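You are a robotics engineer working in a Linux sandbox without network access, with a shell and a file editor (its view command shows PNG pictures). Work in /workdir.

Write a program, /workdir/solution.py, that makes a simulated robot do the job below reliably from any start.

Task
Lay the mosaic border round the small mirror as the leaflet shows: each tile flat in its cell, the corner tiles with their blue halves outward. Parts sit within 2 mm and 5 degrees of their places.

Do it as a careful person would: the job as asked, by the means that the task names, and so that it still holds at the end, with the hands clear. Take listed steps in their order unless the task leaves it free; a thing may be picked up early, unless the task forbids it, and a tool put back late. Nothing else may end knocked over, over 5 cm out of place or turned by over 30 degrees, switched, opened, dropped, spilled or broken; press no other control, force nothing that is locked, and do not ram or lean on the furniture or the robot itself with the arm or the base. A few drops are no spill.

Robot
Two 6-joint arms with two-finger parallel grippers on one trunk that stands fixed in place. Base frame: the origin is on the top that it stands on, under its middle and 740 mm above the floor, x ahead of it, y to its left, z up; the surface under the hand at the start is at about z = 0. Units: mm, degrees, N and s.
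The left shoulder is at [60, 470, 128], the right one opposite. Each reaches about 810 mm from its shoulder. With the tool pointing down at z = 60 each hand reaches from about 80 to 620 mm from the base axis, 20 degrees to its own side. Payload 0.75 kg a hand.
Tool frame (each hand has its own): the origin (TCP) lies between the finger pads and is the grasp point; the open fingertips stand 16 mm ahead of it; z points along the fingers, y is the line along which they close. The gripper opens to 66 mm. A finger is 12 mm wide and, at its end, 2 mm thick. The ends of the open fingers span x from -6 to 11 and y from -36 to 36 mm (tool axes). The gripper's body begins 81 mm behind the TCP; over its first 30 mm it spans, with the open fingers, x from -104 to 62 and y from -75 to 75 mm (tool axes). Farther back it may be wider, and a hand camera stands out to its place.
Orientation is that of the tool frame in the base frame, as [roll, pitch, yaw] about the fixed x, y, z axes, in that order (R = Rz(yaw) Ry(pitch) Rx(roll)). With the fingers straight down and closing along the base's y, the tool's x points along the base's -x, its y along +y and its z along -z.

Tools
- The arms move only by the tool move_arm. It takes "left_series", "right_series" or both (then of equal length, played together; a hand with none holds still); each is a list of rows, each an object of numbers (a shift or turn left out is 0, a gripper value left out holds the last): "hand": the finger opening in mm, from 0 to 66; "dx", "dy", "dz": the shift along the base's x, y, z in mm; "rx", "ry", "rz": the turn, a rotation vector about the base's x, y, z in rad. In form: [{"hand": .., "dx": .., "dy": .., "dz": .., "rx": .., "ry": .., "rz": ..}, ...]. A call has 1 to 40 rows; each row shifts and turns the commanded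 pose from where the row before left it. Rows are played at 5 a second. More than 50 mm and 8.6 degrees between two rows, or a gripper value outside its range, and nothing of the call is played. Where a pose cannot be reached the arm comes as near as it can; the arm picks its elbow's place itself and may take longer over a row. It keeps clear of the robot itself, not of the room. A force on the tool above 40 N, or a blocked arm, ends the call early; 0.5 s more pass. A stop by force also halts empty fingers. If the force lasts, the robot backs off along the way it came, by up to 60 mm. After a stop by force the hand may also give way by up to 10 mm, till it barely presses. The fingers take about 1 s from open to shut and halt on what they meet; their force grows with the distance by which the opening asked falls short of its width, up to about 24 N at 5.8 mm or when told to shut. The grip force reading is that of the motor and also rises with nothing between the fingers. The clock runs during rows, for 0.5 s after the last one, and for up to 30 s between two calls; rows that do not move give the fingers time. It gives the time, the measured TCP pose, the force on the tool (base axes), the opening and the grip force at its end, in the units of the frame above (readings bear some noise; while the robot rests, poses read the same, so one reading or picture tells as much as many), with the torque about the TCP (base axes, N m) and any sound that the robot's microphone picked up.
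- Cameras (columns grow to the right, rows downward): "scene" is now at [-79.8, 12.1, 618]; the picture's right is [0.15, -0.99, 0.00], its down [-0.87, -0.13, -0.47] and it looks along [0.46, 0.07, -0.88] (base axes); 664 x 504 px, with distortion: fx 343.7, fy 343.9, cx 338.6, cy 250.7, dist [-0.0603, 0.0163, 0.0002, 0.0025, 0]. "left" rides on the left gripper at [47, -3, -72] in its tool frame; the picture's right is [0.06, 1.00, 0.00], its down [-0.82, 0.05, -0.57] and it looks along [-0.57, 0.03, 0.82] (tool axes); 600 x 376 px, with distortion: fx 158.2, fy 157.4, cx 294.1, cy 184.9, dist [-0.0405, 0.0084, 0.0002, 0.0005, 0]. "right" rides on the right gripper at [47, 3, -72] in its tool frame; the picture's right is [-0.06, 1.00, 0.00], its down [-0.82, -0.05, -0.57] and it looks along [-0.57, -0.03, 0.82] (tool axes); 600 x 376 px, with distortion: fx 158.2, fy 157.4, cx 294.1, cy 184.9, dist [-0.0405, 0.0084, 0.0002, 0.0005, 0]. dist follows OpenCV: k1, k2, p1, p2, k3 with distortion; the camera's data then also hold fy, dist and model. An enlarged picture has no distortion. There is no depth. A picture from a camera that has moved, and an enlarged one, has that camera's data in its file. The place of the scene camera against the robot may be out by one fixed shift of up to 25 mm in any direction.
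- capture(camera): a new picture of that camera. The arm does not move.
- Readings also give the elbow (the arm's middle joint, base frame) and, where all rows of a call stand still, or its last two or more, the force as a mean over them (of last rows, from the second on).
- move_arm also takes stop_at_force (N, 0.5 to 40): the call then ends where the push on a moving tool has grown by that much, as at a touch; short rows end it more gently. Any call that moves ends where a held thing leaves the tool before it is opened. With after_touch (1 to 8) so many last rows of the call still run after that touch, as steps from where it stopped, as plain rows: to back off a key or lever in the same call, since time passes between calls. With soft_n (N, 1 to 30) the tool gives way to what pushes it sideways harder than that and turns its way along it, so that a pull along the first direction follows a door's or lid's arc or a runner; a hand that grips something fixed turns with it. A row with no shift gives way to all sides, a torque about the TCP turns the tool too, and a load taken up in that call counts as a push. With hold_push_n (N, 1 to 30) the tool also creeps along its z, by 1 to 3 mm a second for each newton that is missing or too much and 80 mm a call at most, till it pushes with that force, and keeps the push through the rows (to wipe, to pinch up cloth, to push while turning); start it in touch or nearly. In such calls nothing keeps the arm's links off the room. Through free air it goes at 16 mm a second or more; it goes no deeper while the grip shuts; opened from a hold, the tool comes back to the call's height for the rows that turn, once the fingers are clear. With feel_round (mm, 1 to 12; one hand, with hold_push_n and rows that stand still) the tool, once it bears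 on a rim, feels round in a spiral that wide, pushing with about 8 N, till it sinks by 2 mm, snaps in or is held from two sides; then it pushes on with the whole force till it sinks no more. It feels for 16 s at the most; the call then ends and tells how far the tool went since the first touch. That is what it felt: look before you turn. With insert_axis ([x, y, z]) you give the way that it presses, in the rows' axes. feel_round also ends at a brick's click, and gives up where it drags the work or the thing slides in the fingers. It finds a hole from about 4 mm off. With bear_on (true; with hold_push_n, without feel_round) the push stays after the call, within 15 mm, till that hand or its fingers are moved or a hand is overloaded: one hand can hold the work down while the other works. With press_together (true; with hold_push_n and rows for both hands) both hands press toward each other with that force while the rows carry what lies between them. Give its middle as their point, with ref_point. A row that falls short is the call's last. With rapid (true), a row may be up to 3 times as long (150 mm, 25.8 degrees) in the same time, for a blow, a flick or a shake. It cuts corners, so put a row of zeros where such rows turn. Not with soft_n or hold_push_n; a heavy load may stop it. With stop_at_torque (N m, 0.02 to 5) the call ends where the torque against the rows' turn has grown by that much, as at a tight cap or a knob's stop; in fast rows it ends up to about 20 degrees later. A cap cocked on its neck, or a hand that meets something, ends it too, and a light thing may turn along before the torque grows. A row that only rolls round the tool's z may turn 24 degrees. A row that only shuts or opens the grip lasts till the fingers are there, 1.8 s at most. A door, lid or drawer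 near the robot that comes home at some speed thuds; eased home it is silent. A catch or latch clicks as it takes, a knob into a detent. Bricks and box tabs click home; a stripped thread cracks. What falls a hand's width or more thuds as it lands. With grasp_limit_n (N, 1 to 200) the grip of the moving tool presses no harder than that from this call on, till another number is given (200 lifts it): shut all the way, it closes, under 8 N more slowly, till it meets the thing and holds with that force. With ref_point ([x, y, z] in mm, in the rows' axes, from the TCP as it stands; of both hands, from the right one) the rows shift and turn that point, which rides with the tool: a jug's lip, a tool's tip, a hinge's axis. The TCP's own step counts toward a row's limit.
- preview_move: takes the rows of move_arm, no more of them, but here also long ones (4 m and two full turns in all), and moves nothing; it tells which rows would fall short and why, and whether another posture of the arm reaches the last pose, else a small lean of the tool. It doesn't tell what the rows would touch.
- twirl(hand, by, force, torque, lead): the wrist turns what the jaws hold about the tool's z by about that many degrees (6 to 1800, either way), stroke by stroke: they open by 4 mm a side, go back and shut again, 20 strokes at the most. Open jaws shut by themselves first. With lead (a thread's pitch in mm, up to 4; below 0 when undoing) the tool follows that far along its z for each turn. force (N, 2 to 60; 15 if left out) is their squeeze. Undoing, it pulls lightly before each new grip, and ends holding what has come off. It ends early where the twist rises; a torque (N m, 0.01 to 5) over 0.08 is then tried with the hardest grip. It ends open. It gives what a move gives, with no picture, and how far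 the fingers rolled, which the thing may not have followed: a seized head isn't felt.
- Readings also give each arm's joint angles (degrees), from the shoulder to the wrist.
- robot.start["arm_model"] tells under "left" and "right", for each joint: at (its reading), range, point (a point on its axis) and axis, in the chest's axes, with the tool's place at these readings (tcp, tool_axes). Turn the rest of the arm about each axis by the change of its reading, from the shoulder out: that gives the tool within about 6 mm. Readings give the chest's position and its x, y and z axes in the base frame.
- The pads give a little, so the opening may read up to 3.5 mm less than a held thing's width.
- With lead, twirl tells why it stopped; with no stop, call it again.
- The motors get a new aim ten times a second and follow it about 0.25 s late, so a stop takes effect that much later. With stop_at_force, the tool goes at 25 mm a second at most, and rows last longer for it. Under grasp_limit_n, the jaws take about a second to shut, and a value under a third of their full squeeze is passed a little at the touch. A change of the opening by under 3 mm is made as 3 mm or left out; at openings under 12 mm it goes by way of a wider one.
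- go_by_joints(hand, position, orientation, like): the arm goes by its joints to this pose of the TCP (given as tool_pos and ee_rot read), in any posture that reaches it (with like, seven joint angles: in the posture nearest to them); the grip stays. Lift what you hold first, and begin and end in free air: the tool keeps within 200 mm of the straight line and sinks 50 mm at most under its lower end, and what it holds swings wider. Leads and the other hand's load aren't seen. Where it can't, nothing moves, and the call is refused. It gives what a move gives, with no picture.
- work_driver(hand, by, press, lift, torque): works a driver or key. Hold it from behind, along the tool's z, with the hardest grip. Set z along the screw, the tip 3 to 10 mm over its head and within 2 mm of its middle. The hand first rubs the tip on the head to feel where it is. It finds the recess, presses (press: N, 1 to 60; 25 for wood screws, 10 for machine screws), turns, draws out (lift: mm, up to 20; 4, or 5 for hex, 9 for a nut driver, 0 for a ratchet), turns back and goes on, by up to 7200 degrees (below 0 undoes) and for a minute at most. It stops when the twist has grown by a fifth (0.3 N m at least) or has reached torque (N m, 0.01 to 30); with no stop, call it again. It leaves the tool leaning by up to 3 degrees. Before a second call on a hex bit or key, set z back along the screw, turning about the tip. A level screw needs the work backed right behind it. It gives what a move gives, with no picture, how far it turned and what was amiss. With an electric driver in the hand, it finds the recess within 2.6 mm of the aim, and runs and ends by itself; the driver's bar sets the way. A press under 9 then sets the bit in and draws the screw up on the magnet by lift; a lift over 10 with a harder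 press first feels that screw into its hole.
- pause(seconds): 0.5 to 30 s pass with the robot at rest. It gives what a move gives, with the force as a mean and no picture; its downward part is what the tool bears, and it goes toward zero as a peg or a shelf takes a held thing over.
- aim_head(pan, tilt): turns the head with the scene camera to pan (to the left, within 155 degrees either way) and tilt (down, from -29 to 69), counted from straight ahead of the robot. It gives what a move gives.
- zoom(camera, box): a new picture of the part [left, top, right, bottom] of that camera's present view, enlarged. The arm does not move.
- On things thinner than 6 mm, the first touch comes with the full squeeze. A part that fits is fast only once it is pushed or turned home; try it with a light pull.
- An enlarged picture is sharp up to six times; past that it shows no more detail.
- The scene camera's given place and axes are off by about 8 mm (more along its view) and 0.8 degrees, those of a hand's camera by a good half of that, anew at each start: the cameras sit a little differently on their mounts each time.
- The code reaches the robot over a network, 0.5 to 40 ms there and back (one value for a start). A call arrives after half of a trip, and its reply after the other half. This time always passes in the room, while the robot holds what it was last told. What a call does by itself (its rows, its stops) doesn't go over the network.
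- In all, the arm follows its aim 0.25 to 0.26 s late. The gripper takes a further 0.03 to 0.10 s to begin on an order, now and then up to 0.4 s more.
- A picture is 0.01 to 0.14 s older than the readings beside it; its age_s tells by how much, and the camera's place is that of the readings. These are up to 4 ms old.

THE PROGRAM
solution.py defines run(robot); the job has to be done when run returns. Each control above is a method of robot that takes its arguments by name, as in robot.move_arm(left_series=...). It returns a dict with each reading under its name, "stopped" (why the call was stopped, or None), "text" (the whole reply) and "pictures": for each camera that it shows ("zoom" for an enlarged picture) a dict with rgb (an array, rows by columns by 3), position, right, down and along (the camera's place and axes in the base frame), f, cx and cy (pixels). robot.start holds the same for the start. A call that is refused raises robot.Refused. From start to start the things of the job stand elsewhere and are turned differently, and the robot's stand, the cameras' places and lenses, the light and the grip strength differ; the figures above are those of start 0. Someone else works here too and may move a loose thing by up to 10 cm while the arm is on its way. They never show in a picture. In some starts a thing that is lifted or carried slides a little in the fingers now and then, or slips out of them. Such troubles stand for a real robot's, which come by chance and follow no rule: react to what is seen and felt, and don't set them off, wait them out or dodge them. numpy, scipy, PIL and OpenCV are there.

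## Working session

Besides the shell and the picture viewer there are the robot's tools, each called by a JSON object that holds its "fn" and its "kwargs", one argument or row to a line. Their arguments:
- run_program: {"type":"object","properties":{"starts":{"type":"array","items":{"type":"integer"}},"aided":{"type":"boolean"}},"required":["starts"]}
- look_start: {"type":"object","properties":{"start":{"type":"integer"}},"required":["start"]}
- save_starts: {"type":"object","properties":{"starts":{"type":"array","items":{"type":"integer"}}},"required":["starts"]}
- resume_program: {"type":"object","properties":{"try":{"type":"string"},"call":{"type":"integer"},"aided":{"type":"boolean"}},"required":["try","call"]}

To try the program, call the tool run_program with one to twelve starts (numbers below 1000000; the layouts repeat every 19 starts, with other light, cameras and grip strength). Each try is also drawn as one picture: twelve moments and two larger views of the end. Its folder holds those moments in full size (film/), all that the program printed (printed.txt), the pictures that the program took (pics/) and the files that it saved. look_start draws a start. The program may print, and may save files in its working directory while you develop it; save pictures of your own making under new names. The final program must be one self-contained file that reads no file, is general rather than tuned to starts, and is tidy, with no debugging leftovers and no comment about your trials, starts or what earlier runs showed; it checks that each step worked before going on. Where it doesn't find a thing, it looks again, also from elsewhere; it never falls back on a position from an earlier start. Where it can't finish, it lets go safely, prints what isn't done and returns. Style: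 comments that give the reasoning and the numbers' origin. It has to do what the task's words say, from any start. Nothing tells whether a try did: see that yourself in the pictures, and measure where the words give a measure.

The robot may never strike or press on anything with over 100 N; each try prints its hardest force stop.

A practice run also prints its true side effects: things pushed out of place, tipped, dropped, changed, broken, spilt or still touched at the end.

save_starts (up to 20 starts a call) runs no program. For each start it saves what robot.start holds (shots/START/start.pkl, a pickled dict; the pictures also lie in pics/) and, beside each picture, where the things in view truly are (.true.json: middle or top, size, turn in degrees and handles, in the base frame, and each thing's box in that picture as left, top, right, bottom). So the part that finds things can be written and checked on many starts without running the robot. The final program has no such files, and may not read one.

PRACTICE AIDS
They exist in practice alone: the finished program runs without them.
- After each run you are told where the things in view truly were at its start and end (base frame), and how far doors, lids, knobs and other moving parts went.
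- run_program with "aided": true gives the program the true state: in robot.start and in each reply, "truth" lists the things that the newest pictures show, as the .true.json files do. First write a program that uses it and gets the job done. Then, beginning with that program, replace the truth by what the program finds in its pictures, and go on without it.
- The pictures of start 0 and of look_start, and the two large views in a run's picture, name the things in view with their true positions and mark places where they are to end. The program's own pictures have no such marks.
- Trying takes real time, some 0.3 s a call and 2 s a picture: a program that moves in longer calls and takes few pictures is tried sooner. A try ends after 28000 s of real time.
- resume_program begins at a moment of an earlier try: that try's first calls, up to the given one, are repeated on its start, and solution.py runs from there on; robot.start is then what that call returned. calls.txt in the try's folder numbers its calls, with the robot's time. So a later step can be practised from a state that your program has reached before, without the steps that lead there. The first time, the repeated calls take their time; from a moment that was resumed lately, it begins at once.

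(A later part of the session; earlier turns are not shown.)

```bash
cd /workdir && cat src/c_view.py src/d_tile.py
```

```text
class View:
    """An enlarged hand-camera picture: a plain pinhole, white-balanced, with the arm's state at that time."""

    def __init__(self, picture, arm):
        self.rgb = np.asarray(picture["rgb"], np.float32) * arm.balance
        self.f, self.middle = picture["f"], np.array([picture["cx"], picture["cy"]]) + PIXEL_ORIGIN
        self.size = np.array(self.rgb.shape[1::-1])
        self.arm, self.q, self.opening = arm, arm.q, arm.opening
        self.camera = arm.tool(arm.q) @ arm.mount

    def pixels(self, points):
        """Pixels of points that are given in the camera's frame."""
        return self.f * points[..., :2] / np.maximum(points[..., 2:], 1e-3) + self.middle

    def sample(self, pixels):
        where = pixels.reshape(-1, pixels.shape[-2], 2).astype(np.float32)
        values = cv2.remap(self.rgb, where, None, cv2.INTER_LINEAR, borderMode=cv2.BORDER_REPLICATE)
        return values.reshape(pixels.shape[:-1] + (3,))

    def shows(self, points, fingers=True):
        """Which points (camera frame) lie in the picture, and not in the two quadrants that the fingers fill."""
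        pixels = self.pixels(points)
        good = ((pixels > 3) & (pixels < self.size - 4)).all(-1) & (points[..., 2] > 20)
        if fingers:
            eye, ray = self.arm.mount[:3, 3], points @ self.arm.mount[:3, :3].T
            level = eye + ray * (TIP[2] - eye[2]) / np.maximum(ray[..., 2:], 1e-3)
            good &= (level[..., 0] > TIP[0] + 1) | (abs(level[..., 1]) < self.opening / 2 - 1)
        return good

    def from_above(self, low, high, z, step):
        """The picture laid onto the level plane at z: colours, where they are valid, and their x, y, z."""
        x, y = np.meshgrid(np.arange(low[0], high[0], step), np.arange(low[1], high[1], step))
        places = np.dstack([x, y, np.full_like(x, z)])
        points = apply(inv(self.camera), places)
        return self.sample(self.pixels(points)), self.shows(points), places

    def across(self, frame, points, along, outward, offsets, spread):
        """Colour profiles across model edges (offsets in mm), each a mean over a short piece of the edge."""
        sideways = np.array([-spread, 0, spread])[:, None, None] * along[:, None, None]
        places = points[:, None, None] + sideways + offsets[:, None] * outward[:, None, None]
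        return self.sample(self.pixels(apply(frame, places))).mean(1)


PIXEL_ORIGIN = 0.0
TIP = np.array([8.0, 0.0, 16.0])


def peak(response, offsets):
    """Place and height of each row's highest value, between samples by a parabola."""
    rows, best = np.arange(len(response)), response.argmax(1)
    inner = np.clip(best, 1, response.shape[1] - 2)
    a, b, c = (response[rows, inner + k] for k in (-1, 0, 1))
    part = np.clip(0.5 * (a - c) / np.minimum(a - 2 * b + c, -1e-9), -1, 1)
    return offsets[inner] + part * (offsets[1] - offsets[0]), np.where(best == inner, b, 0)


def hidden(eye, points, boxes, spare=2.5):
    """Which points are hidden from the eye by one of the tiles whose poses are given, but for the last few mm."""
    blocked = np.zeros(len(points), bool)
    for box in boxes:
        start = apply(inv(box), eye)
        ray = apply(inv(box), points) - start
        ray[abs(ray) < 1e-6] = 1e-6
        a, b = (TILE + 0.5 - start) / ray, (-TILE - 0.5 - start) / ray
        enter, leave = np.minimum(a, b).max(1), np.maximum(a, b).min(1)
        blocked |= (enter < leave) & (enter < 1 - spare / np.linalg.norm(ray, axis=1))
    return blocked


def fit_edges(frame, measure, reaches, expected, doubt):
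    """Fit a thing's pose in the camera's frame to edges found ever nearer to the model's.

    measure(frame, reach) gives rows of: model point, edge direction, found point (in the thing's frame), error.
    A found point and the edge's direction span a plane with the camera; the model point should lie in it.
    doubt holds the standard errors (mm, degrees) of the expected pose.
    Returns the pose, its covariance, and the misfits (mm) of the last edges found.
    """
    firmness = 1 / (np.array(doubt) * np.radians([57.3] * 3 + [1] * 3)) ** 2
    for reach in reaches:
        rows = measure(frame, reach)
        points, error = rows[:, :3], rows[:, 9]
        planes = unit(np.cross(apply(frame, rows[:, 6:9]), rows[:, 3:6] @ frame[:3, :3].T))
        for turn in range(1, 7):
            misfit, normal = (apply(frame, points) * planes).sum(1), planes @ frame[:3, :3]
            pull = np.c_[normal, np.cross(points, normal)]
            weight = 1 / (error * (1 + (misfit / np.maximum(2.5 * error, 0.7 * reach / turn ** 1.5)) ** 2)) ** 2
            spread = np.linalg.inv(pull.T @ (pull * weight[:, None]) + np.diag(firmness))
            frame = frame @ nudge(spread @ (firmness * gap(frame, expected) - pull.T @ (weight * misfit)))
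    return frame, spread, (apply(frame, points) * planes).sum(1)


TILE = np.array([14.0, 14.0, 5.5])  # half sizes; a corner tile's blue half lies towards +x +y
CORNERS = TILE * np.array(list(product((-1, 1), repeat=3)))
BEVEL = 0.8


def colour_masks(rgb):
    """Teal, blue, yellow and colourless pixels, by the logarithms of red and blue against green."""
    red, green, blue = np.log(np.moveaxis(rgb, -1, 0) + 4)
    u, w, lit = red - green, blue - green, rgb.max(-1) > 38
    return {"teal": lit & (u < -0.2) & (w < 0.08) & (w > -0.4),
            "blue": lit & (w > 0.2) & (u < 0.15),
            "yellow": lit & (w < -0.42) & (u < -0.4 * w),
            "white": (abs(u - 0.02) < 0.14) & (w > -0.3) & (w <= 0.2)}


def blobs(view, low, high, z, step, known=(), margin=1.5, white=(80, 0.7)):
    """Outlines of the patches of tile colour and tile size, seen on the plane at z.

    The tiles known (kind, pose), grown by a margin, are left out wherever the picture has their colour.
    white gives the least blue that counts as white: as a level (the mat is 60), and as a share of the green.
    """
    rgb, valid, places = view.from_above(low, high, z, step)
    rgb = cv2.GaussianBlur(rgb, (0, 0), 0.7)
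    masks = colour_masks(rgb)
    wide = np.ones((int(48 / step) | 1,) * 2, np.uint8)
    ground = cv2.morphologyEx(cv2.GaussianBlur(rgb[..., 2], (0, 0), 2 / step), cv2.MORPH_OPEN, wide)
    masks["white"] &= rgb[..., 2] > np.maximum(1.35 * ground + 8, np.maximum(white[0], white[1] * rgb[..., 1]))
    eye = view.camera[:3, 3]
    for kind, frame in known:
        rays = apply(frame, CORNERS + margin * np.sign(CORNERS) * (1, 1, 0)) - eye
        shadow = (eye[:2] + rays[:, :2] * (z - eye[2]) / rays[:, 2:] - low) / step
        covered = cv2.fillConvexPoly(np.zeros(valid.shape, np.uint8), cv2.convexHull(shadow.round().astype(np.int32)), 1)
        for colour in {"white", "blue" if kind == "corner" else kind}:
            masks[colour] &= covered == 0
    small = np.ones((max(int(2.4 / step), 2) | 1,) * 2, np.uint8)
    edge = cv2.dilate((~valid).astype(np.uint8), np.ones((3, 3), np.uint8), borderValue=1) > 0
    found = []
    for kind in ("teal", "yellow", "blue"):
        mask = masks[kind] | masks["white"] if kind == "blue" else masks[kind]
        mask = cv2.morphologyEx((mask & valid).astype(np.uint8), cv2.MORPH_CLOSE, np.ones((3, 3), np.uint8))
        count, labels, stats, _ = cv2.connectedComponentsWithStats(cv2.morphologyEx(mask, cv2.MORPH_OPEN, small))
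        for label in range(1, count):
            if not 250 < stats[label, 4] * step ** 2 < 1900:
                continue
            part = labels == label
            outline = cv2.convexHull(places[part][:, :2].astype(np.float32))[:, 0]
            if not edge[part].any() and max(cv2.minAreaRect(outline)[1]) < 54:
                found.append(outline.astype(float))
    return found


def poses_for(view, outline, z, starts, free):
    """Move tile poses till their shadows from the camera on the plane at z match an outline.

    Outlines are compared by their extent in 24 directions. free scales the six ways in which a pose may move.
    """
    eye, angles = view.camera[:3, 3], np.arange(24) * np.pi / 12
    ways = np.c_[np.cos(angles), np.sin(angles)]
    wanted = ((outline - eye[:2]) @ ways.T).max(0)
    turns, places = np.array([s[:3, :3] for s in starts]), np.array([s[:3, 3] for s in starts])
    for _ in range(12):
        arms = np.einsum("nij,kj->nki", turns, CORNERS - 0.3 * np.sign(CORNERS))
        corners = arms + places[:, None] - eye
        scale = (z - eye[2]) / corners[..., 2]
        extent = scale[..., None] * (corners[..., :2] @ ways.T)
        pick = np.arange(len(starts))[:, None], extent.argmax(1)
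        misfit = wanted - extent.max(1)
        pull = np.dstack([scale[pick][..., None] * ways, -extent.max(1) / corners[pick][..., 2]])
        pull = np.dstack([pull, np.cross(arms[pick], pull) / 14]) * free
        step = np.linalg.solve(pull.transpose(0, 2, 1) @ pull + 0.05 * np.eye(6),
                               np.einsum("nkj,nk->nj", pull, misfit)[..., None])[..., 0] * free
        places = places + step[:, :3]
        turns = Rotation.from_rotvec(np.clip(step[:, 3:] / 14, -0.3, 0.3)).as_matrix() @ turns
    errors = np.sqrt((misfit ** 2).mean(1))
    return [(errors[n], upright(pose(places[n], turns[n]))) for n in errors.argsort()]


def upright(frame):
    """The same tile with its upper face as +z: a half turn about the diagonal keeps the blue half in place."""
    return frame if frame[2, 2] >= 0 else frame @ pose(turn=rot(np.pi * unit(X + Y)))


def quarter(count):
    return flat(0, 0, 0, 90 * count)


def tile_edges(eye, kind):
    """Points on the edges of a tile that an eye (tile frame) sees: place, direction, outward, weight."""
    radius, rows = 0.0 if kind == "corner" else BEVEL, []
    facing = (abs(eye) - TILE) / np.linalg.norm(eye)
    for axis, j, k in ((0, 1, 2), (1, 0, 2), (2, 0, 1)):
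        along, steps = np.eye(3)[axis], np.arange(-10.5, 11, 3) if axis < 2 else np.array([-1.7, 1.7])
        for sign_j, sign_k in product((-1, 1), repeat=2):
            # A face counts as seen if it looks 0.8 mm wide or more.
            seen = [s * eye[a] > 0 and 2 * TILE[b] * facing[a] > 0.8 for a, b, s in ((j, k, sign_j), (k, j, sign_k))]
            if any(seen):
                slant = sign_j * np.eye(3)[j] + sign_k * np.eye(3)[k]
                core = slant * (TILE - radius)
                outward = unit(np.cross(core - eye, along))
                outward *= np.sign(outward @ slant + 1e-9)
                place = core + radius * (unit(slant) if all(seen) else outward)
                weight = 0.35 if all(seen) and radius else 1.0 if axis < 2 and sign_k * eye[2] > 0 else 0.5
                rows += [np.r_[place + s * along, along, outward, weight] for s in steps]
    if kind == "corner" and facing[2] > 0.2:
        rows += [np.r_[s, -s, TILE[2] * np.sign(eye[2]), unit(X - Y), unit(X + Y), 1.0] for s in np.arange(-10, 11, 4)]
    return np.array(rows)


def steps_found(view, frame, edges, reach, top):
    """Where the colour changes across each edge (mm outward), and how much for its brightness.

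    A neighbour's edge is only 3 mm off and may be the stronger one. So a wide search from a tile's upper face
    (top tells which edges bound it) ends at the first clear change.
    """
    pixel = np.linalg.norm(apply(frame, edges[:, :3]), axis=1).mean() / view.f
    step = max(0.4 * pixel, reach / 25)
    offsets = np.arange(-int(reach / step) - 6, int(reach / step) + 7) * step
    colours = view.across(frame, edges[:, :3], edges[:, 3:6], edges[:, 6:9], offsets, 1.0)
    change = np.linalg.norm(gaussian_filter1d(colours, 2, axis=1, order=1), axis=2)[:, 5:-5] * 5
    change /= np.linalg.norm(colours, axis=2).mean(1, keepdims=True) + 60
    if reach > 1:
        clear = change[:, :-1] > np.maximum(0.12, 0.2 * change.max(1, keepdims=True))
        passed = np.maximum.accumulate(clear & (np.diff(change) < 0), axis=1)
        change[:, 2:] *= ~(passed[:, :-1] & np.reshape(top, (-1, 1)))
    place, height = peak(change * (1 - 0.3 * (offsets[5:-5] / reach) ** 2), offsets[5:-5])
    return place, height, pixel


def fit_tile(view, frame, kind, reaches, doubt, expected=None, others=(), sunk=False):
    """Refine a tile's pose (base frame) on its edges. Also gives how well the picture bears them out, 0 to 1."""
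    eye, support = view.camera[:3, 3], []

    def measure(seen, reach):
        world = view.camera @ seen
        edges = tile_edges(inv(seen)[:3, 3], kind)
        edges = edges[edges[:, 2] > (-3 if sunk else -np.inf)]
        edges = edges[view.shows(apply(seen, edges[:, :3]), False) & ~hidden(eye, apply(world, edges[:, :3]), others)]
        if len(edges) < 8:
            support[:] = [0.0, 0.0]
            return np.zeros((0, 10))
        place, height, pixel = steps_found(view, seen, edges, reach, edges[:, 2] > 4)
        good = np.clip(height / 0.1, 0, 1) * np.exp(-0.5 * (place / (0.15 + 0.4 * pixel)) ** 2)
        support[:] = [np.average(good, weights=edges[:, 9]), ((good - 0.3) * np.maximum(edges[:, 9], 0.5)).sum()]
        error = np.hypot(0.05, 0.25 * pixel) / edges[:, 9] * np.maximum(1, 0.12 / (height + 1e-6))
        return np.c_[edges[:, :6], edges[:, :3] + place[:, None] * edges[:, 6:9], error][height > 0.02]

    back = inv(view.camera)
    seen = fit_edges(back @ frame, measure, reaches, back @ (frame if expected is None else expected), doubt)[0]
    measure(seen, reaches[-1])
    return view.camera @ seen, *support


def read_face(view, frame, expected=None):
    """The kind of a tile by the colours of its upper face, its pose with the blue half set right, and how sure.

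    Glare turns any colour white, so a little colour speaks against a white tile, and the kind expected has a lead.
    """
    spots = np.array([(x, y, TILE[2]) for x in np.arange(-10.5, 11, 3) for y in np.arange(-10.5, 11, 3)])
    masks = colour_masks(view.sample(view.pixels(apply(inv(view.camera) @ frame, spots))[None])[0])
    options = [(masks[kind].mean(), kind, frame) for kind in ("teal", "yellow", "blue")]
    options.append((masks["white"].mean() - 1.5 * max(share for share, _, _ in options), "white", frame))
    for count in range(4):
        side = spots @ quarter(count)[:3, :3] @ (X + Y)
        options.append(((masks["blue"][side > 2].mean() + masks["white"][side < -2].mean()) / 2, "corner",
                        frame @ quarter(count)))
    sure, kind, frame = max(options, key=lambda option: option[0] + 0.2 * (option[1] == expected))
    return kind, frame, sure


def see_tile(view, outline, z, expected):
    """The tile behind an outline, lying flat if its edges bear that out and else any way.

    Returns a score, how well its edges are borne out, how sure its kind is, the kind and the pose.
    """
    centre = np.r_[(outline.max(0) + outline.min(0)) / 2, z]
    level = [flat(*centre, yaw) for yaw in (0, 30, 60)]
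    leaning = [pose(centre, rot(np.radians(tilt) * flat(0, 0, 0, way)[:3, 0]) @ start[:3, :3])
               for tilt in (25, 65) for way in range(0, 360, 60) for start in level]
    guesses = [(poses_for(view, outline, z, level, np.array([1, 1, 1, 0, 0, 1]))[0][1], 0.7)]
    for error, frame in poses_for(view, outline, z, leaning, np.ones(6)):
        if len(guesses) < 7 and all(frame[:3, 2] @ other[:3, 2] < 0.99 for other, _ in guesses):
            guesses.append((frame, 15))
    results = []
    for frame, slack in guesses:
        kind, frame, _ = read_face(view, frame, expected)
        frame, borne, score = fit_tile(view, frame, kind, (2.5, 1.5, 0.8), (5, 5, 8, slack, slack, 15))
        kind, frame, sure = read_face(view, frame, expected)
        results.append((score + 10 * sure + (2 if slack < 1 else 0), borne, sure, kind, frame))
    return max(results, key=lambda result: result[0])


def find_tile(view, frame, kind, known=()):
    """The tile that lies within 22 mm of a pose, as see_tile gives it; None if there is none.

    A white half in shade is as dark as the mat, and the sheen on mat or table is as pale as a white half.
    So other limits for white are tried till the fit is a good one.
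    """
    place, found, tried = frame[:3, 3], [], []
    for white in ((80, 0.7), (100, 0.85), (60, 0.85), (125, 0.85), (80, 0.85), (160, 0.85)):
        for outline in blobs(view, place[:2] - 55, place[:2] + 55, place[2] + 2, 0.4, known, white=white):
            span = np.r_[outline.min(0), outline.max(0)]
            if abs(outline.mean(0) - place[:2]).max() < 30 and all(abs(span - other).max() > 1 for other in tried):
                tried.append(span)
                found.append(see_tile(view, outline, place[2] + 2, kind))
        found = [fit for fit in found if fit[1] > 0.55 and fit[2] > 0.5 and abs(fit[4][:3, 3] - place).max() < 22]
        if any(fit[1] > 0.85 for fit in found):
            break
    return max(found, key=lambda fit: fit[0], default=None)
```

```bash
cd /workdir && cat src/e_board.py src/f_calib.py src/x_log.py build.sh sm.sh
```

```text
PITCH, RIB, BOARD, BOARD_Z = 31.0, 2.0, np.array([99.0, 83.5]), 24.0
RING = [(i, j) for i in range(6) for j in range(5) if i in (0, 5) or j in (0, 4)]


def seat(cell):
    """Where a tile lies in a cell, in the board's frame, whose z = 0 is the top of the ribs."""
    return flat((cell[0] - 2.5) * PITCH, (cell[1] - 2) * PITCH, TILE[2] - RIB)


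def rib_points():
    """Points on the ribs that have wood on both sides, with the direction along and across the rib."""
    rows = []
    for (i, j), (di, dj) in product(RING, ((1, 0), (-1, 0), (0, 1), (0, -1))):
        if not (0 <= i + di < 6 and 0 <= j + dj < 5) or ((i + di, j + dj) in RING and di + dj > 0):
            outward = np.array([di, dj, 0.0])
            middle, along = seat((i, j))[:3, 3] * (1, 1, 0) + outward * PITCH / 2, np.cross(Z, outward)
            rows += [np.r_[middle + s * along, along, outward] for s in (-10, -5, 0, 5, 10)]
    return np.array(rows)


def rim_points(eye):
    """Points on the board's outline as an eye sees it; the board is 12 mm thick, its edges rounded by 1.5 mm."""
    rows, radius = [], 1.5
    for outward, half, length in ((X, *BOARD), (-X, *BOARD), (Y, *BOARD[::-1]), (-Y, *BOARD[::-1])):
        along, over = np.cross(Z, outward), eye @ outward < half
        core = outward * (half - radius) - Z * (RIB + (radius if over else 12 - radius))
        normal = unit(np.cross(core - eye, along))
        normal *= np.sign(normal @ outward)
        rows += [np.r_[core + radius * normal + s * along, along, normal, 1 if over else 0.3]
                 for s in np.arange(8 - length, length - 7, 7)]
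    return np.array(rows)


RIBS = rib_points()


def ribs_found(view, frame, ribs, reach):
    """A rib is 1.5 mm wide and paler than the wood beside it, whatever shade lies on them: more blue for its red."""
    step, side = 0.15, 12
    offsets = np.arange(-int(reach / step) - 22, int(reach / step) + 23) * step
    colours = view.across(frame, ribs[:, :3], ribs[:, 3:6], ribs[:, 6:9], offsets, 1.7)
    warm = colours[..., :2].mean(2) + 1
    usual = np.median(colours[..., 2] / warm, axis=1, keepdims=True)
    pale = gaussian_filter1d((colours[..., 2] - usual * warm) / np.median(warm, axis=1, keepdims=True), 3, axis=1)
    before, on, after = pale[:, :-2 * side], pale[:, side:-side], pale[:, 2 * side:]
    plain = (abs(before) < 0.09) & (abs(after) < 0.09) & (abs(offsets[side:-side]) <= reach)
    place, height = peak(np.where(maximum_filter1d(plain, 5, axis=1), on - (before + after) / 2, 0), offsets[side:-side])
    return place, (height > 0.03) & (height < 0.3) & (abs(usual[:, 0] - 0.62) < 0.22)


def rim_found(view, frame, rim, reach):
    """At the outline, wood gives way to the dark mat or to the shade on the table."""
    step = 0.15
    offsets = np.arange(-int(reach / step) - 8, int(reach / step) + 9) * step
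    colours = view.across(frame, rim[:, :3], rim[:, 3:6], rim[:, 6:9], offsets, 2.0)
    fall = -gaussian_filter1d(colours[..., 0], 2, axis=1, order=1) * 5 / (colours[..., 0].max(1, keepdims=True) + 20)
    inner = np.roll(colours, 7, axis=1)
    wood = (inner[..., 0] > 1.2 * inner[..., 2]) & (inner[..., 2] > 0.3 * inner[..., 0])
    place, height = peak(np.where(wood, fall, 0)[:, 7:-7], offsets[7:-7])
    return place, height > 0.1


def fit_board(view, board, reaches, doubt, laid=(), held=(), expected=None):
    """Refine the board's pose (base frame) on its ribs, its outline and the tiles laid (kind, pose on the board).

    Returns the pose, its covariance, and how many edge points agree with it of how many that should be seen.
    """
    tried = [0]

    def measure(seen, reach):
        eye = inv(seen)[:3, 3]
        boxes = [frame for _, frame in laid] + [inv(view.camera @ seen) @ frame for frame in held]
        tops = [np.zeros((0, 10))]
        for kind, frame in laid if reach < 2 else ():
            edges = tile_edges(apply(inv(frame), eye), kind)[::3]
            edges = edges[edges[:, 9] == 1]
            tops.append(np.c_[apply(frame, edges[:, :3]), edges[:, 3:6] @ frame[:3, :3].T,
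                              edges[:, 6:9] @ frame[:3, :3].T, edges[:, 9]])
        rows, tried[0] = [np.zeros((0, 10))], 0
        for feature, edges in (("rib", RIBS), ("rim", rim_points(eye)), ("top", np.vstack(tops))):
            keep = view.shows(apply(seen, edges[:, :3]))
            # A rib needs bare wood on both sides: next to a tile it is confused with its image in the glaze.
            for shift in (-2, 2) if feature == "rib" else (0,):
                keep &= ~hidden(eye, edges[:, :3] + shift * edges[:, 6:9], boxes, 2.5 * (feature == "top"))
            edges = edges[keep]
            if len(edges) == 0:
                continue
            pixel = apply(seen, edges[:, :3])[:, 2] / view.f
            if feature == "rib":
                (place, good), error = ribs_found(view, seen, edges, reach), np.hypot(0.05, 0.2 * pixel)
            elif feature == "rim":
                (place, good), error = rim_found(view, seen, edges, reach), np.hypot(0.2, 0.3 * pixel) / edges[:, 9]
            else:
                place, height, _ = steps_found(view, seen, edges, reach, True)
                good, error = height > 0.06, np.hypot(0.4, 0.3 * pixel)
            rows.append(np.c_[edges[:, :6], edges[:, :3] + place[:, None] * edges[:, 6:9], error][good])
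            tried[0] += len(edges)
        return np.vstack(rows)

    back = inv(view.camera)
    seen, spread, misfit = fit_edges(back @ board, measure, reaches, back @ (board if expected is None else expected), doubt)
    return view.camera @ seen, spread, int((abs(misfit) < 0.5).sum()), tried[0]


def spot_board(view):
    """Likely poses of the board, best first: a coloured ring round a colourless mirror, mostly on the grey mat."""
    step = 3.0
    rgb, valid, places = view.from_above((0, -360), (630, 360), BOARD_Z, step)
    coloured = (np.clip((np.ptp(rgb, axis=2) / (rgb.max(2) + 30) - 0.1) / 0.15, 0, 1) - 0.5) * valid
    x, y = np.meshgrid(*[np.arange(-48, 49) * step] * 2)
    found = []
    for yaw in range(-90, 90, 4):
        local = abs(np.dstack([x, y]) @ flat(0, 0, 0, yaw)[:2, :2])
        out = (local - BOARD).max(2)
        ring, mirror, around = (out < 0) & (out > -37), (out <= -37) & (out > -62), (out >= 0) & (out < 14)
        stencil = ring / ring.sum() - 0.7 * mirror / mirror.sum() - 0.5 * around / around.sum()
        score = cv2.filter2D(coloured.astype(np.float32), -1, stencil.astype(np.float32), borderType=cv2.BORDER_CONSTANT)
        best = np.unravel_index(score.argmax(), score.shape)
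        found.append((score[best], flat(*places[best], yaw)))
    return [frame for score, frame in sorted(found, key=lambda option: -option[0])[:3]]


def cell_state(view, board, cell, tiles):
    """Whether a cell shows its wooden floor ("empty") or a tile's colour ("filled"); None if it can't be seen."""
    home = board @ seat(cell)
    spots = apply(home, [(x, y, -TILE[2]) for x in range(-10, 11, 4) for y in range(-10, 11, 4)])
    others = [frame for frame in tiles if np.linalg.norm((frame - home)[:3, 3]) > 3]
    points = apply(inv(view.camera), spots)
    points = points[view.shows(points) & ~hidden(view.camera[:3, 3], spots, others)]
    if len(points) < 9:
        return None
    rgb = view.sample(view.pixels(points)[None])[0]
    wood = (rgb[:, 0] > 1.1 * rgb[:, 1]) & (rgb[:, 1] > 1.1 * rgb[:, 2]) & ~colour_masks(rgb)["yellow"]
    log("   cell", cell, len(points), "wood %.2f" % wood.mean()) if len(tiles) > len(others) - 0 and wood.mean() > 0.1 or len(tiles) == len(others) and wood.mean() < 0.95 else None #dbg
    return "empty" if wood.mean() > 0.75 else "filled" if wood.mean() < 0.4 else None


# How far a hand camera may sit from its given place (mm, rad), and the opening from its reading (mm).
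MOUNT_DOUBT = np.array([5, 5, 5, 0.009, 0.009, 0.009, 0.7])


def balance_for(views):
    """Colour gains that make the mat a grey of 60: it fills the darker half of the ground before the robot."""
    rgb = np.concatenate([colours[valid] for colours, valid, _ in
                          (view.from_above((250, -220), (420, 220), 10, 3) for view in views)])
    light = rgb.max(1)
    return (60 / np.median(rgb[(light > np.percentile(light, 10)) & (light < np.percentile(light, 55))], 0)).astype(np.float32)


def fingertips(view):
    """Rays (x, y at depth 1) to the near inner corners of the two fingertips, seen against something bright.

    Each is a dark wedge that opens from straight down to about 70 degrees outward.
    """
    light = cv2.GaussianBlur(view.rgb.max(2), (0, 0), 0.8)
    x, y = np.meshgrid(*[np.arange(-24, 25)] * 2)
    columns, rows = np.meshgrid(*map(np.arange, view.size))
    rays = []
    for side in (-1, 1):
        angle = np.degrees(np.arctan2(side * x, y)) % 360
        sectors = [(angle > low) & (angle < high) & (np.hypot(x, y) < 24)
                   for low, high in ((10, 58), (95, 170), (170, 260), (260, 335))]
        dark, *bright = [cv2.filter2D(light, -1, (sector / sector.sum()).astype(np.float32)) for sector in sectors]
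        given = view.pixels(apply(inv(view.arm.given_mount), TIP + side * Y * view.opening / 2))
        score = np.min(bright, 0) / (dark + 10) * (np.hypot(columns - given[0], rows - given[1]) < 100)
        row, column = np.unravel_index(score.argmax(), score.shape)
        patch = cv2.resize(cv2.getRectSubPix(light, (21, 21), (float(column), float(row))), None, fx=4, fy=4)
        inside = np.argwhere(patch <= max((dark + np.min(bright, 0))[row, column] / 2, patch.min()))[:, ::-1]
        depth = inside @ (side, 1)
        tip = (inside[depth <= depth.min() + 2].mean(0) - 41.5) / 4 + (column, row)
        rays.append((tip - view.middle) / view.f)
    return np.array(rays)


def tip_misfit(mount, tips, slack):
    """How far (mm) the fingertips seen lie from where they should, for a camera at this place on the tool."""
    rows = []
    for opening, rays in tips:
        points = apply(inv(mount), [TIP + side * Y * (opening + slack) / 2 for side in (-1, 1)])
        rows.append(points[:, :2] - rays * points[:, 2:])
    return np.ravel(rows)


def calibrate(arms, board, sightings, tips):
    """Find each arm's joint errors and camera mount, and the board's pose, from pictures of the board.

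    A sighting is (arm, joint readings, board in the camera's frame, its covariance).
    Returns the board's pose and each sighting's misfit in standard errors.
    """
    degree = np.radians(1)
    usual = np.r_[[2, 1.5, 1.5, 3, 3, 3, 0.7, 0.7], MOUNT_DOUBT]
    whiten = []
    for _, _, seen, spread in sightings:
        turn = seen[:3, :3]
        carry = np.block([[turn, np.cross(seen[:3, 3], turn, axis=0)], [0 * turn, turn]])
        whiten.append(np.linalg.inv(np.linalg.cholesky(
            4 * carry @ spread @ carry.T + np.diag([0.35] * 3 + [0.1 * degree] * 3) ** 2)))
    level = flat(*board[:2, 3], BOARD_Z, yaw_of(board))

    def misfits(x):
        rows, place = [], level @ nudge(x[:6] * np.r_[50, 50, 2, 2 * degree, 2 * degree, 20 * degree])
        for arm, part in zip(arms, x[6:].reshape(len(arms), -1) * usual):
            arm.errors, arm.mount = part[:8], arm.given_mount @ nudge(part[8:14])
            rows.append(tip_misfit(arm.mount, tips.get(arm.name, ()), part[14]) / 0.2)
        for (arm, q, seen, _), scale in zip(sightings, whiten):
            rows.append(scale @ gap(np.eye(4), inv(arm.tool(q) @ arm.mount) @ place @ inv(seen)))
        return place, rows

    x = least_squares(lambda x: np.concatenate([x, *misfits(x)[1]]), np.zeros(6 + 15 * len(arms)), xtol=1e-3).x
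    board, rows = misfits(x)
    return board, [np.sqrt(np.mean(row ** 2)) for row in rows[len(arms):]]


import pickle, traceback
np.set_printoptions(precision=2,suppress=True,linewidth=200)
_dbg=open('dbg.txt','w')
def log(*a): print(*a,file=_dbg,flush=True)
class Spy:
    """dev only: records every call"""
    def __init__(s,robot):
        s._r=robot; s.start=robot.start; s.Refused=robot.Refused; s.log=[]; s.truth={}
        s._rec('start',{},robot.start)
        s.log[0]['cams']={k:{a:b for a,b in p.items() if a!='rgb'} for k,p in robot.start['pictures'].items()}
    def _rec(s,name,kw,r):
        d={a:b for a,b in r.items() if a not in('text','pictures')}
        d['tag']=name; d['kw']=kw; d['n']=len(s.log); s.log.append(d)
        if name=='zoom': d['hand']=kw['camera']; d['box']=kw['box']; d['kind']=''
        if r.get('truth'): s.truth=r['truth']
        if r.get('stopped') or 'out of reach' in r['text'] or 'leant' in r['text'] or 'short' in r['text'] or 'thud' in r['text']: log('ROBOT SAYS',d['n'],r.get('stopped'),'|',r['text'][-200:].replace('\n',' / ') if not r.get('stopped') else '')
    def __getattr__(s,name):
        def f(**kw):
            r=getattr(s._r,name)(**kw); s._rec(name,kw,r); return r
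        return f
    def near(s,frame):
        T=[t for t in s.truth if 'tile' in t['name']]
        if not T: return ''
        t=min(T,key=lambda t:np.linalg.norm(np.array(t['centre'][:2])-frame[:2,3])); return 'TRUE %s d %.0f tilt %s z %s'%(t['name'].split()[0],np.linalg.norm(np.array(t['centre'][:2])-frame[:2,3]),t['tilt'],t['foot_top_z'])
    def mark(s,**k): s.log[-1].update(k)
    def save(s): pickle.dump(s.log,open('log.pkl','wb'))
_run=run
def run(robot):
    robot=Spy(robot)
    try: _run(robot)
    except Exception: log(traceback.format_exc()); raise
    finally: robot.save()
#!/bin/bash
cd /workdir
if [ "$1" = final ]; then cat src/[a-w]_*.py | grep -v '#dbg$' > solution.py; else cat src/[a-x]_*.py > solution.py; fi
python3 -m py_compile solution.py && wc -l solution.py
#!/bin/bash
# summary of runs: ./sm.sh 015
for d in runs/$1_start*; do
echo "== $d  $(tail -1 $d/printed.txt)  lays $(grep -c '^  lay' $d/dbg.txt) downs $(grep -c '   down' $d/dbg.txt) setdowns $(grep -c 'set down' $d/dbg.txt) checks $(grep -c '   check' $d/dbg.txt) perched $(grep -c PERCHED $d/dbg.txt)"
grep -nE "TROUBLE|ROBOT SAYS|PERCHED|Traceback|Error" $d/dbg.txt | cut -c1-200
grep -n "   LAID" $d/dbg.txt | grep TRUE | grep -v "tilt 0 z \[22.0, 33.0\]" | head -${2:-3}
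done
```

```bash
cd /workdir && sed -n 1,340p src/g_job.py
```

```text
# The leaflet's border seen from above (top row first), and the order of its steps.
PATTERN = ("ctbytc",
           "w....y",
           "b....b",
           "y....w",
           "ctybtc")
ORDER = ("corner", "teal", "yellow", "blue", "white")
KIND = {cell: next(kind for kind in ORDER if kind[0] == PATTERN[4 - cell[1]][cell[0]]) for cell in RING}
OUTWARD = {(5, 4): 0, (0, 4): 1, (0, 0): 2, (5, 0): 3}  # quarter turns that put a corner tile's blue half outward

# Parts of the hand camera's view: the ground below the hand, the board, the space between the fingers,
# the fingertips, and what lies ahead of the fingertips.
WIDE, MIDDLE, NEAR = [130, 0, 470, 213], [150, 10, 450, 198], [190, 65, 410, 203]
TIPS, AHEAD = [205, 110, 385, 223], [175, 100, 425, 257]
CARRY = 78.0  # the TCP's height for crossing: a held tile then clears the laid ones by 25 mm
GAPE = 42.0   # the opening for taking a tile: 7 mm to spare on each side
PLAY = 0.75   # how far a tile can shift from the middle of its cell: (31 - 1.5 - 28) / 2


class Loose:
    """A tile that is not in its cell; votes is about the number of pictures that have shown it."""

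    def __init__(self, kind, frame, votes):
        self.kind, self.frame, self.votes = kind, frame, votes


def hold(count, pitch):
    """The tool's pose in the frame of a tile that it holds, after so many quarter turns and leaning by pitch.

    The tips' middle is 2 mm off the tool's axis. They reach 1 mm past the tile's middle, which leaves them
    1.5 mm over the mirror when the tile is in its cell.
    """
    return quarter(count) @ pose(turn=rot(Y * np.radians(pitch))) @ DOWN @ pose((-2, 0, 1 - TIP[2]))


def same_way(kind, frame, before):
    """A plain tile looks the same after a quarter turn: take the turn that is nearest to the pose before."""
    turns = [frame @ quarter(count) for count in range(1 if kind == "corner" else 4)]
    return max(turns, key=lambda turned: turned[:3, 0] @ before[:3, 0])


class Scene:
    """What is known of the board and the tiles, and the ways of looking that keep it true."""

    def __init__(self, robot):
        self.robot = robot
        self.arms = [Arm(robot, name) for name in ("left", "right")]
        self.working = None  # the arm that is over the table
        self.board = None    # the board's pose, as last seen
        self.plane = None    # the same, as last seen whole
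        self.laid = {}       # for each filled cell, the tile's pose on the board
        self.loose = []
        self.ground, self.bare = None, {}

    def open_cells(self, kind):
        return [cell for cell in RING if KIND[cell] == kind and cell not in self.laid]

    def in_cells(self, board=np.eye(4)):
        """Kinds and poses of the tiles laid: on the board, or in the base frame if the board's pose is given."""
        return [(KIND[cell], board @ frame) for cell, frame in self.laid.items()]

    def laid_poses(self):
        return [self.board @ frame for frame in self.laid.values()]

    def is_laid(self, frame):
        return any(np.linalg.norm(laid[:3, 3] - frame[:3, 3]) < 7 for laid in self.laid_poses())

    def over_rim(self, places):
        """How far outside the board's outline these places are; below zero, they are over the board."""
        return (abs(apply(inv(self.board), places)[..., :2]) - BOARD).max(-1)

    def parking(self, arm):
        return flat(400, arm.side * 400, 240) @ DOWN

    def use(self, arm):
        """Only one hand at a time is over the work; the other waits at its own side."""
        if self.working not in (None, arm):
            self.working.travel(self.parking(self.working), 130)
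        self.working = arm

    def overlook(self, arm, shift=0.0):
        """Three pictures that together cover this arm's half of the table."""
        self.use(arm)
        views = []
        for x, y in ((410, 230), (300, 150), (200, 190)):
            arm.travel(flat(x, arm.side * (y + shift), 270) @ DOWN, 130, 66)
            views.append(arm.look(WIDE))
            self.robot.mark(kind="survey", board=self.board, laid=dict(self.laid)) #dbg
        return views

    def view_board(self, arm, out, aside, z, roll):
        """A picture from over the board: so far out from the shoulder and aside, with the last joint near roll."""
        ahead = unit((self.board[:3, 3] - arm.shoulder) * (1, 1, 0))
        yaw = arm.side * (roll - np.degrees(np.arctan2(-arm.side * ahead[1], ahead[0])))
        for back in range(0, 300, 15):
            place = self.board[:3, 3] + (out - back) * ahead + aside * np.cross(Z, ahead)
            tool = flat(*place[:2], z, yaw) @ pose(X * 25) @ DOWN
            if arm.room(arm.solve(tool)) > 2:
                arm.travel(tool, CARRY)
                return arm.look(WIDE)
        raise Trouble("the board is out of reach")

    def search_board(self, view, guesses):
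        """The best fit of the board from rough guesses, or None if less than 70 % of its edges are there."""
        # The pattern is the same after a half turn, but the cells already filled must keep their names.
        guesses = [guess @ quarter(2 * (guess[:3, 0] @ self.board[:3, 0] < 0)) for guess in guesses]
        fits = [fit_board(view, guess, (10, 7, 4, 1.8, 1), (12, 12, 10, 4, 4, 5), self.in_cells()) for guess in guesses]
        fit = max(fits, key=lambda fit: fit[2] - 0.5 * fit[3])
        log("   board", fit[0][:3, 3], "%.1f %.1f" % (yaw_of(fit[0]), tilt_of(fit[0])), fit[2:]) #dbg
        return fit if fit[2] >= max(0.7 * fit[3], 40) else None

    def find_board(self, arm):
        """Find the board anew, wherever it may have been moved. Gives the picture that shows it."""
        self.use(arm)
        for site in ((0, 0, 150, 0), (-40, 40, 170, 80), (0, -40, 190, -70), (-60, 0, 220, 40)):
            view = self.view_board(arm, *site)
            self.robot.mark(kind="find", board=self.board, laid=dict(self.laid)) #dbg
            fit = self.search_board(view, [self.board]) or self.search_board(view, spot_board(view))
            if fit:
                self.board = self.plane = fit[0]
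                return view
        raise Trouble("the board can't be found")

    def follow_board(self, view, reaches, held=(), sunk=0.0):
        """Refit the board from near by. False if too few of its edges are where they should be.

        Such a picture may show just one strip of the border, which tells little of height and tilt. These are
        taken to be as when the board was last seen whole, within the arm's own errors of 1 mm and 0.3 degrees.
        """
        seen = inv(self.plane) @ self.board
        expected = self.plane @ flat(*seen[:2, 3], -sunk, yaw_of(seen))
        doubt = (reaches[0], reaches[0], 1, 0.3, 0.3, reaches[0] / 3)
        board, _, agree, tried = fit_board(view, self.board, reaches, doubt, self.in_cells(), held, expected)
        self.robot.mark(board0=self.board, board=board, plane=self.plane, laid=dict(self.laid)) #dbg
        log("   board change", gap(self.board, board)[:3], np.degrees(gap(self.board, board)[3:]), "z %.1f" % gap(expected, board)[2], agree, tried) #dbg
        if agree >= max(0.55 * tried, 10):
            self.board = board
        return self.board is board

    def see_fingers(self, arm):
        """The fingertips at two openings, which tell where the camera sits; the ground behind them must be bright."""
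        for x, y in ((400, 400), (430, 340), (350, 440), (430, 250), (200, 300)):
            arm.travel(flat(x, arm.side * y, 240) @ DOWN, 130)
            tips = []
            for opening in (60, 16):
                arm.grip(opening)
                tips.append((arm.opening, fingertips(arm.look(TIPS))))
                self.robot.mark(kind="finger") #dbg
            fit = least_squares(lambda v: np.r_[tip_misfit(arm.given_mount @ nudge(v), tips, v[6]) / 0.2,
                                                v / MOUNT_DOUBT], np.zeros(7))
            log(arm.name, "tips", fit.cost, (arm.given_mount @ nudge(fit.x))[:3, 3]) #dbg
            if fit.cost < 15:
                arm.mount = arm.given_mount @ nudge(fit.x)
                return tips
        raise Trouble("the fingertips can't be made out")

    def prepare(self):
        """Learn both arms' errors from pictures of the fingertips and of the board from many sides."""
        tips, sightings, self.board = {}, [], None
        for arm in self.arms:
            self.use(arm)
            tips[arm.name] = self.see_fingers(arm)
            views = self.overlook(arm)
            gains = balance_for(views)
            arm.balance = arm.balance * gains
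            for view in views:
                view.rgb *= gains
            if self.board is None:
                self.board = max((fit_board(view, guess, (12, 8, 4, 2), (15, 15, 15, 5, 5, 5))
                                  for view in views for guess in spot_board(view)), key=lambda fit: fit[2])[0]
            own = []
            for site in ((0, 0, 180, 60), (-60, 40, 120, 0), (0, -40, 90, -70), (-50, 0, 130, -145),
                         (-90, -30, 150, 130), (20, 40, 90, 70)):
                view = self.view_board(arm, *site)
                self.robot.mark(kind="calib") #dbg
                fit = (own and self.search_board(view, [self.board])) or self.search_board(view, spot_board(view))
                if fit:
                    own.append((arm, view.q, inv(view.camera) @ fit[0], fit[1]))
                    self.board, misfits = calibrate([arm], fit[0], own, tips)
                    if max(misfits) > 3:
                        own.pop(int(np.argmax(misfits)))
            if len(own) < 4:
                raise Trouble("the board wasn't seen well")
            sightings += own
        self.board, misfits = calibrate(self.arms, self.board, sightings, tips)
        log("calibrated", self.board[:3, 3], yaw_of(self.board), tilt_of(self.board), np.array(misfits)) #dbg
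        for arm in self.arms: log("   ", arm.errors, arm.mount[:3, 3]) #dbg
        self.robot.mark(cal={a.name: (a.errors, a.mount, a.balance) for a in self.arms}, sightings=[(s[0].name, *s[1:]) for s in sightings], tips=tips) #dbg
        if max(misfits) > 3:
            raise Trouble("the pictures of the board disagree")

    def glimpses(self, view):
        """The loose tiles in a picture from afar, each taken to lie flat: (weight, kind, pose)."""
        found, eye, level = [], view.camera[:3, 3], self.board[2, 3] - 7
        for outline in blobs(view, (30, -480), (560, 500), level, 1.2, self.in_cells(self.board), 4):
            middle = np.r_[(outline.max(0) + outline.min(0)) / 2, level]
            z = level + (12 if self.over_rim(middle) < 0 else -2)
            middle = eye + (middle - eye) * (z - eye[2]) / (level - eye[2])
            starts = [flat(*middle, yaw) for yaw in (0, 30, 60)]
            error, frame = poses_for(view, outline, level, starts, np.array([1, 1, 0, 0, 0, 1]))[0]
            kind, frame, sure = read_face(view, frame)
            if error < 4.5 and sure > 0.35 and not self.is_laid(frame):
                found.append((sure / max(1, error / 1.5), kind, frame))
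        return found

    def list_tiles(self, glimpses):
        """Join the glimpses of one place into one loose tile."""
        groups, self.loose = [], []
        for glimpse in sorted(glimpses, key=lambda glimpse: -glimpse[0]):
            near = [group for group in groups if np.linalg.norm((group[0][2] - glimpse[2])[:2, 3]) < 18]
            if near:
                near[0].append(glimpse)
            else:
                groups.append([glimpse])
        for group in groups:
            # Glare makes any tile look white, but not from every side.
            kind = max(ORDER, key=lambda k: sum(w for w, seen, _ in group if seen == k) * (0.4 if k == "white" else 1))
            frame = next(frame for _, seen, frame in group if seen == kind)
            self.loose.append(Loose(kind, frame, sum(weight for weight, _, _ in group)))

    def survey(self):
        """Find the board, list the loose tiles, and map where the mat or the table lies bare."""
        view = self.find_board(self.working)
        for cell in list(self.laid):
            if cell_state(view, self.board, cell, self.laid_poses()) == "empty":
                del self.laid[cell]
        glimpses, mat, wood = self.glimpses(view), 0, 0
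        for shift in (0, 60, -45):
            for arm in self.arms[::-1] if self.working is self.arms[1] else self.arms:
                for view in self.overlook(arm, shift):
                    glimpses += self.glimpses(view)
                    rgb, valid, self.ground = view.from_above((90, -330), (480, 330), self.board[2, 3] - 17, 3)
                    masks = colour_masks(rgb)
                    mat = mat + valid * np.where(masks["white"] & (rgb[..., 2] < 110), 1, -1)
                    wood = wood + valid * np.where((rgb[..., 0] > 1.3 * rgb[..., 2]) & ~masks["yellow"], 1, -1)
            self.list_tiles(glimpses)
            if all(sum(tile.kind == kind and tile.votes > 0.7 for tile in self.loose) >= len(self.open_cells(kind))
                   for kind in ORDER):
                break
        # Mat and table top lie 14 and 24 mm under the ribs' top. A tile needs a patch of 50 mm.
        self.bare = {depth: cv2.erode((votes > 0).astype(np.uint8), np.ones((17, 17), np.uint8), borderValue=0) > 0
                     for depth, votes in ((14, mat), (24, wood))}
        for t in sorted(self.loose, key=lambda t: t.kind): log("  loose", t.kind, t.frame[:2, 3].round(), "%.1f" % t.votes, self.robot.near(t.frame)) #dbg

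    def inspect(self, arm, tile, known=False):
        """Look at a tile from near by, and put right what is known of it."""
        view = arm.look(NEAR)
        self.robot.mark(kind="tile", frame=tile.frame, board=self.board, laid=dict(self.laid)) #dbg
        if known:
            frame, borne, _ = fit_tile(view, tile.frame, tile.kind, (3, 1.5, 0.8), (2, 2, 2, 1.5, 1.5, 1.5), others=self.laid_poses())
            log("   again", frame[:3, 3], "yaw %.1f tilt %.1f borne %.2f" % (yaw_of(frame), tilt_of(frame), borne)) #dbg
            if borne > 0.65:
                tile.frame = frame
                return
        fit = find_tile(view, tile.frame, tile.kind, self.in_cells(self.board))
        if fit is None or self.is_laid(fit[4]):
            raise Trouble("the tile isn't where it was")
        log("   tile", fit[3], fit[4][:3, 3], "yaw %.1f tilt %.1f borne %.2f sure %.2f" % (yaw_of(fit[4]), tilt_of(fit[4]), fit[1], fit[2]), self.robot.near(fit[4])) #dbg
        tile.kind, tile.frame = fit[3], same_way(fit[3], fit[4], tile.frame)

    def lie_of(self, view, cell):
        """How a cell's tile lies in one picture: its pose on the board, and whether its colours are right.

        None if the picture doesn't bear its edges out.
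        """
        others = [self.board @ frame for other, frame in self.laid.items() if other != cell]
        home = self.board @ self.laid[cell]
        frame, borne, _ = fit_tile(view, home, KIND[cell], (2.5, 1.5, 0.8, 0.6), (1.5, 1.5, 1, 3, 3, 3), others=others, sunk=True)
        kind, turned, sure = read_face(view, frame, KIND[cell])
        off = inv(seat(cell)) @ inv(self.board) @ frame #dbg
        log("   lie", cell, off[:3, 3], "yaw %.1f tilt %.1f" % (wrap(yaw_of(off), 90), tilt_of(off)), "%.2f" % borne, kind, "%.2f" % sure) #dbg
        return None if borne < 0.6 else (inv(self.board) @ frame, kind == KIND[cell] and np.allclose(turned, frame))

    def check_cell(self, cell):
        """Whether a cell's tile is seated, from a picture from straight above and one at a slant.

        A tile that is caught on one rib leans by 4 degrees, which shows at a slant. One that is caught on two
        lies flat but 2 mm high, which shows where the two pictures' rays to its face cross.
        """
        home, sites = self.board @ seat(cell), []
        for arm, yaw in product(self.arms, range(0, 360, 45)):
            tools = [flat(*home[:3, 3], yaw_of(home) + yaw) @ pose((ahead, 0, 42)) @ DOWN for ahead in (35, -60)]
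            angles = [arm.solve(tool) for tool in tools]
            if min(map(arm.room, angles)) > 1:
                # From over the board, the camera sees the most of it.
                cost = np.linalg.norm((tools[1] - self.board)[:2, 3]) / 50
                sites.append((cost + (abs(angles[0][5] - arm.q[5]) / 90 if arm is self.working else 4), arm, tools))
        for _, arm, tools in sorted(sites, key=lambda site: site[0])[:2]:
            self.use(arm)
            looks = []
            for tool, box in zip(tools, (MIDDLE, AHEAD)):
                arm.travel(tool, tool[2, 3] if arm.pose[2, 3] < 120 else 130, 66)
                view = arm.look(box)
                self.robot.mark(kind="laid", cell=cell) #dbg
                if not self.follow_board(view, (4, 2, 1, 0.8)):
                    self.find_board(arm)
                    break
                looks.append((apply(inv(self.board), view.camera[:3, 3]), self.lie_of(view, cell)))
            if len(looks) == 2 and all(lie for _, lie in looks):
                (above, right), (aslant, also_right) = (lie for _, lie in looks)
                crossings = [np.cross(np.eye(3), unit(apply(lie[0], Z * TILE[2]) - eye)) for eye, lie in looks]
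                face = np.linalg.lstsq(np.vstack(crossings), np.concatenate([c @ eye for c, (eye, _) in zip(crossings, looks)]), rcond=None)[0]
                off = face - apply(seat(cell), Z * TILE[2])
                log("   check", cell, off, "yaw %.1f tilt %.1f" % (wrap(yaw_of(above), 90), tilt_of(aslant)), right, also_right, self.robot.near(self.board @ above)) #dbg
                if (right or also_right) and tilt_of(aslant) < 2.2 and off[2] < 1.1 and abs(off[:2]).max() < 1.6:
                    self.laid[cell] = seat(cell) @ flat(*np.clip(off[:2], -PLAY, PLAY), 0, yaw_of(above))
                    return True
        return False


class Job(Scene):
    """The planning and handling."""

    def __init__(self, robot):
        super().__init__(robot)
        self.held = self.gripped = None  # the held tile's pose in the tool's frame: now, and as it first sat
        self.failed = []                 # arm and tool pose of each grasp that came to nothing

    def effort(self, arm, tool):
        """What it costs the arm to be at a pose and at carrying height above it: infinite if it can't."""
        q = arm.solve(tool)
        room = arm.room(q)
        if room > 0:
            room = min(room, arm.room(arm.solve(raised(tool, CARRY), q)) + 1)
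        return np.inf if room <= 0 else 3 / (room + 1) + (tilt_of(tool) / 20) ** 2

    def finger_room(self, tool, tile):
        """How far (mm) the open fingers stay from the other tiles and from the board."""
        tips = apply(tool, [(x, side * y, TIP[2]) for x in (-5, 2, 9) for side in (-1, 1) for y in (17, GAPE / 2 + 3)])
        boxes = [(other.frame, TILE) for other in self.loose if other is not tile and other.votes > 0.7]
        boxes += [(frame, TILE) for frame in self.laid_poses()] + [(self.board @ pose(Z * -8), np.r_[BOARD, 6])]
        return min((abs(apply(inv(frame), tips)) - half).max(1).min() for frame, half in boxes)

    def layings(self, arm, kind, grasp):
        """The ways to lay a tile that is held so, cheapest first: (cost, cell, quarter turns)."""
        ways = []
        for cell in self.open_cells(kind):
            for count in [OUTWARD[cell]] if kind == "corner" else range(4):
```

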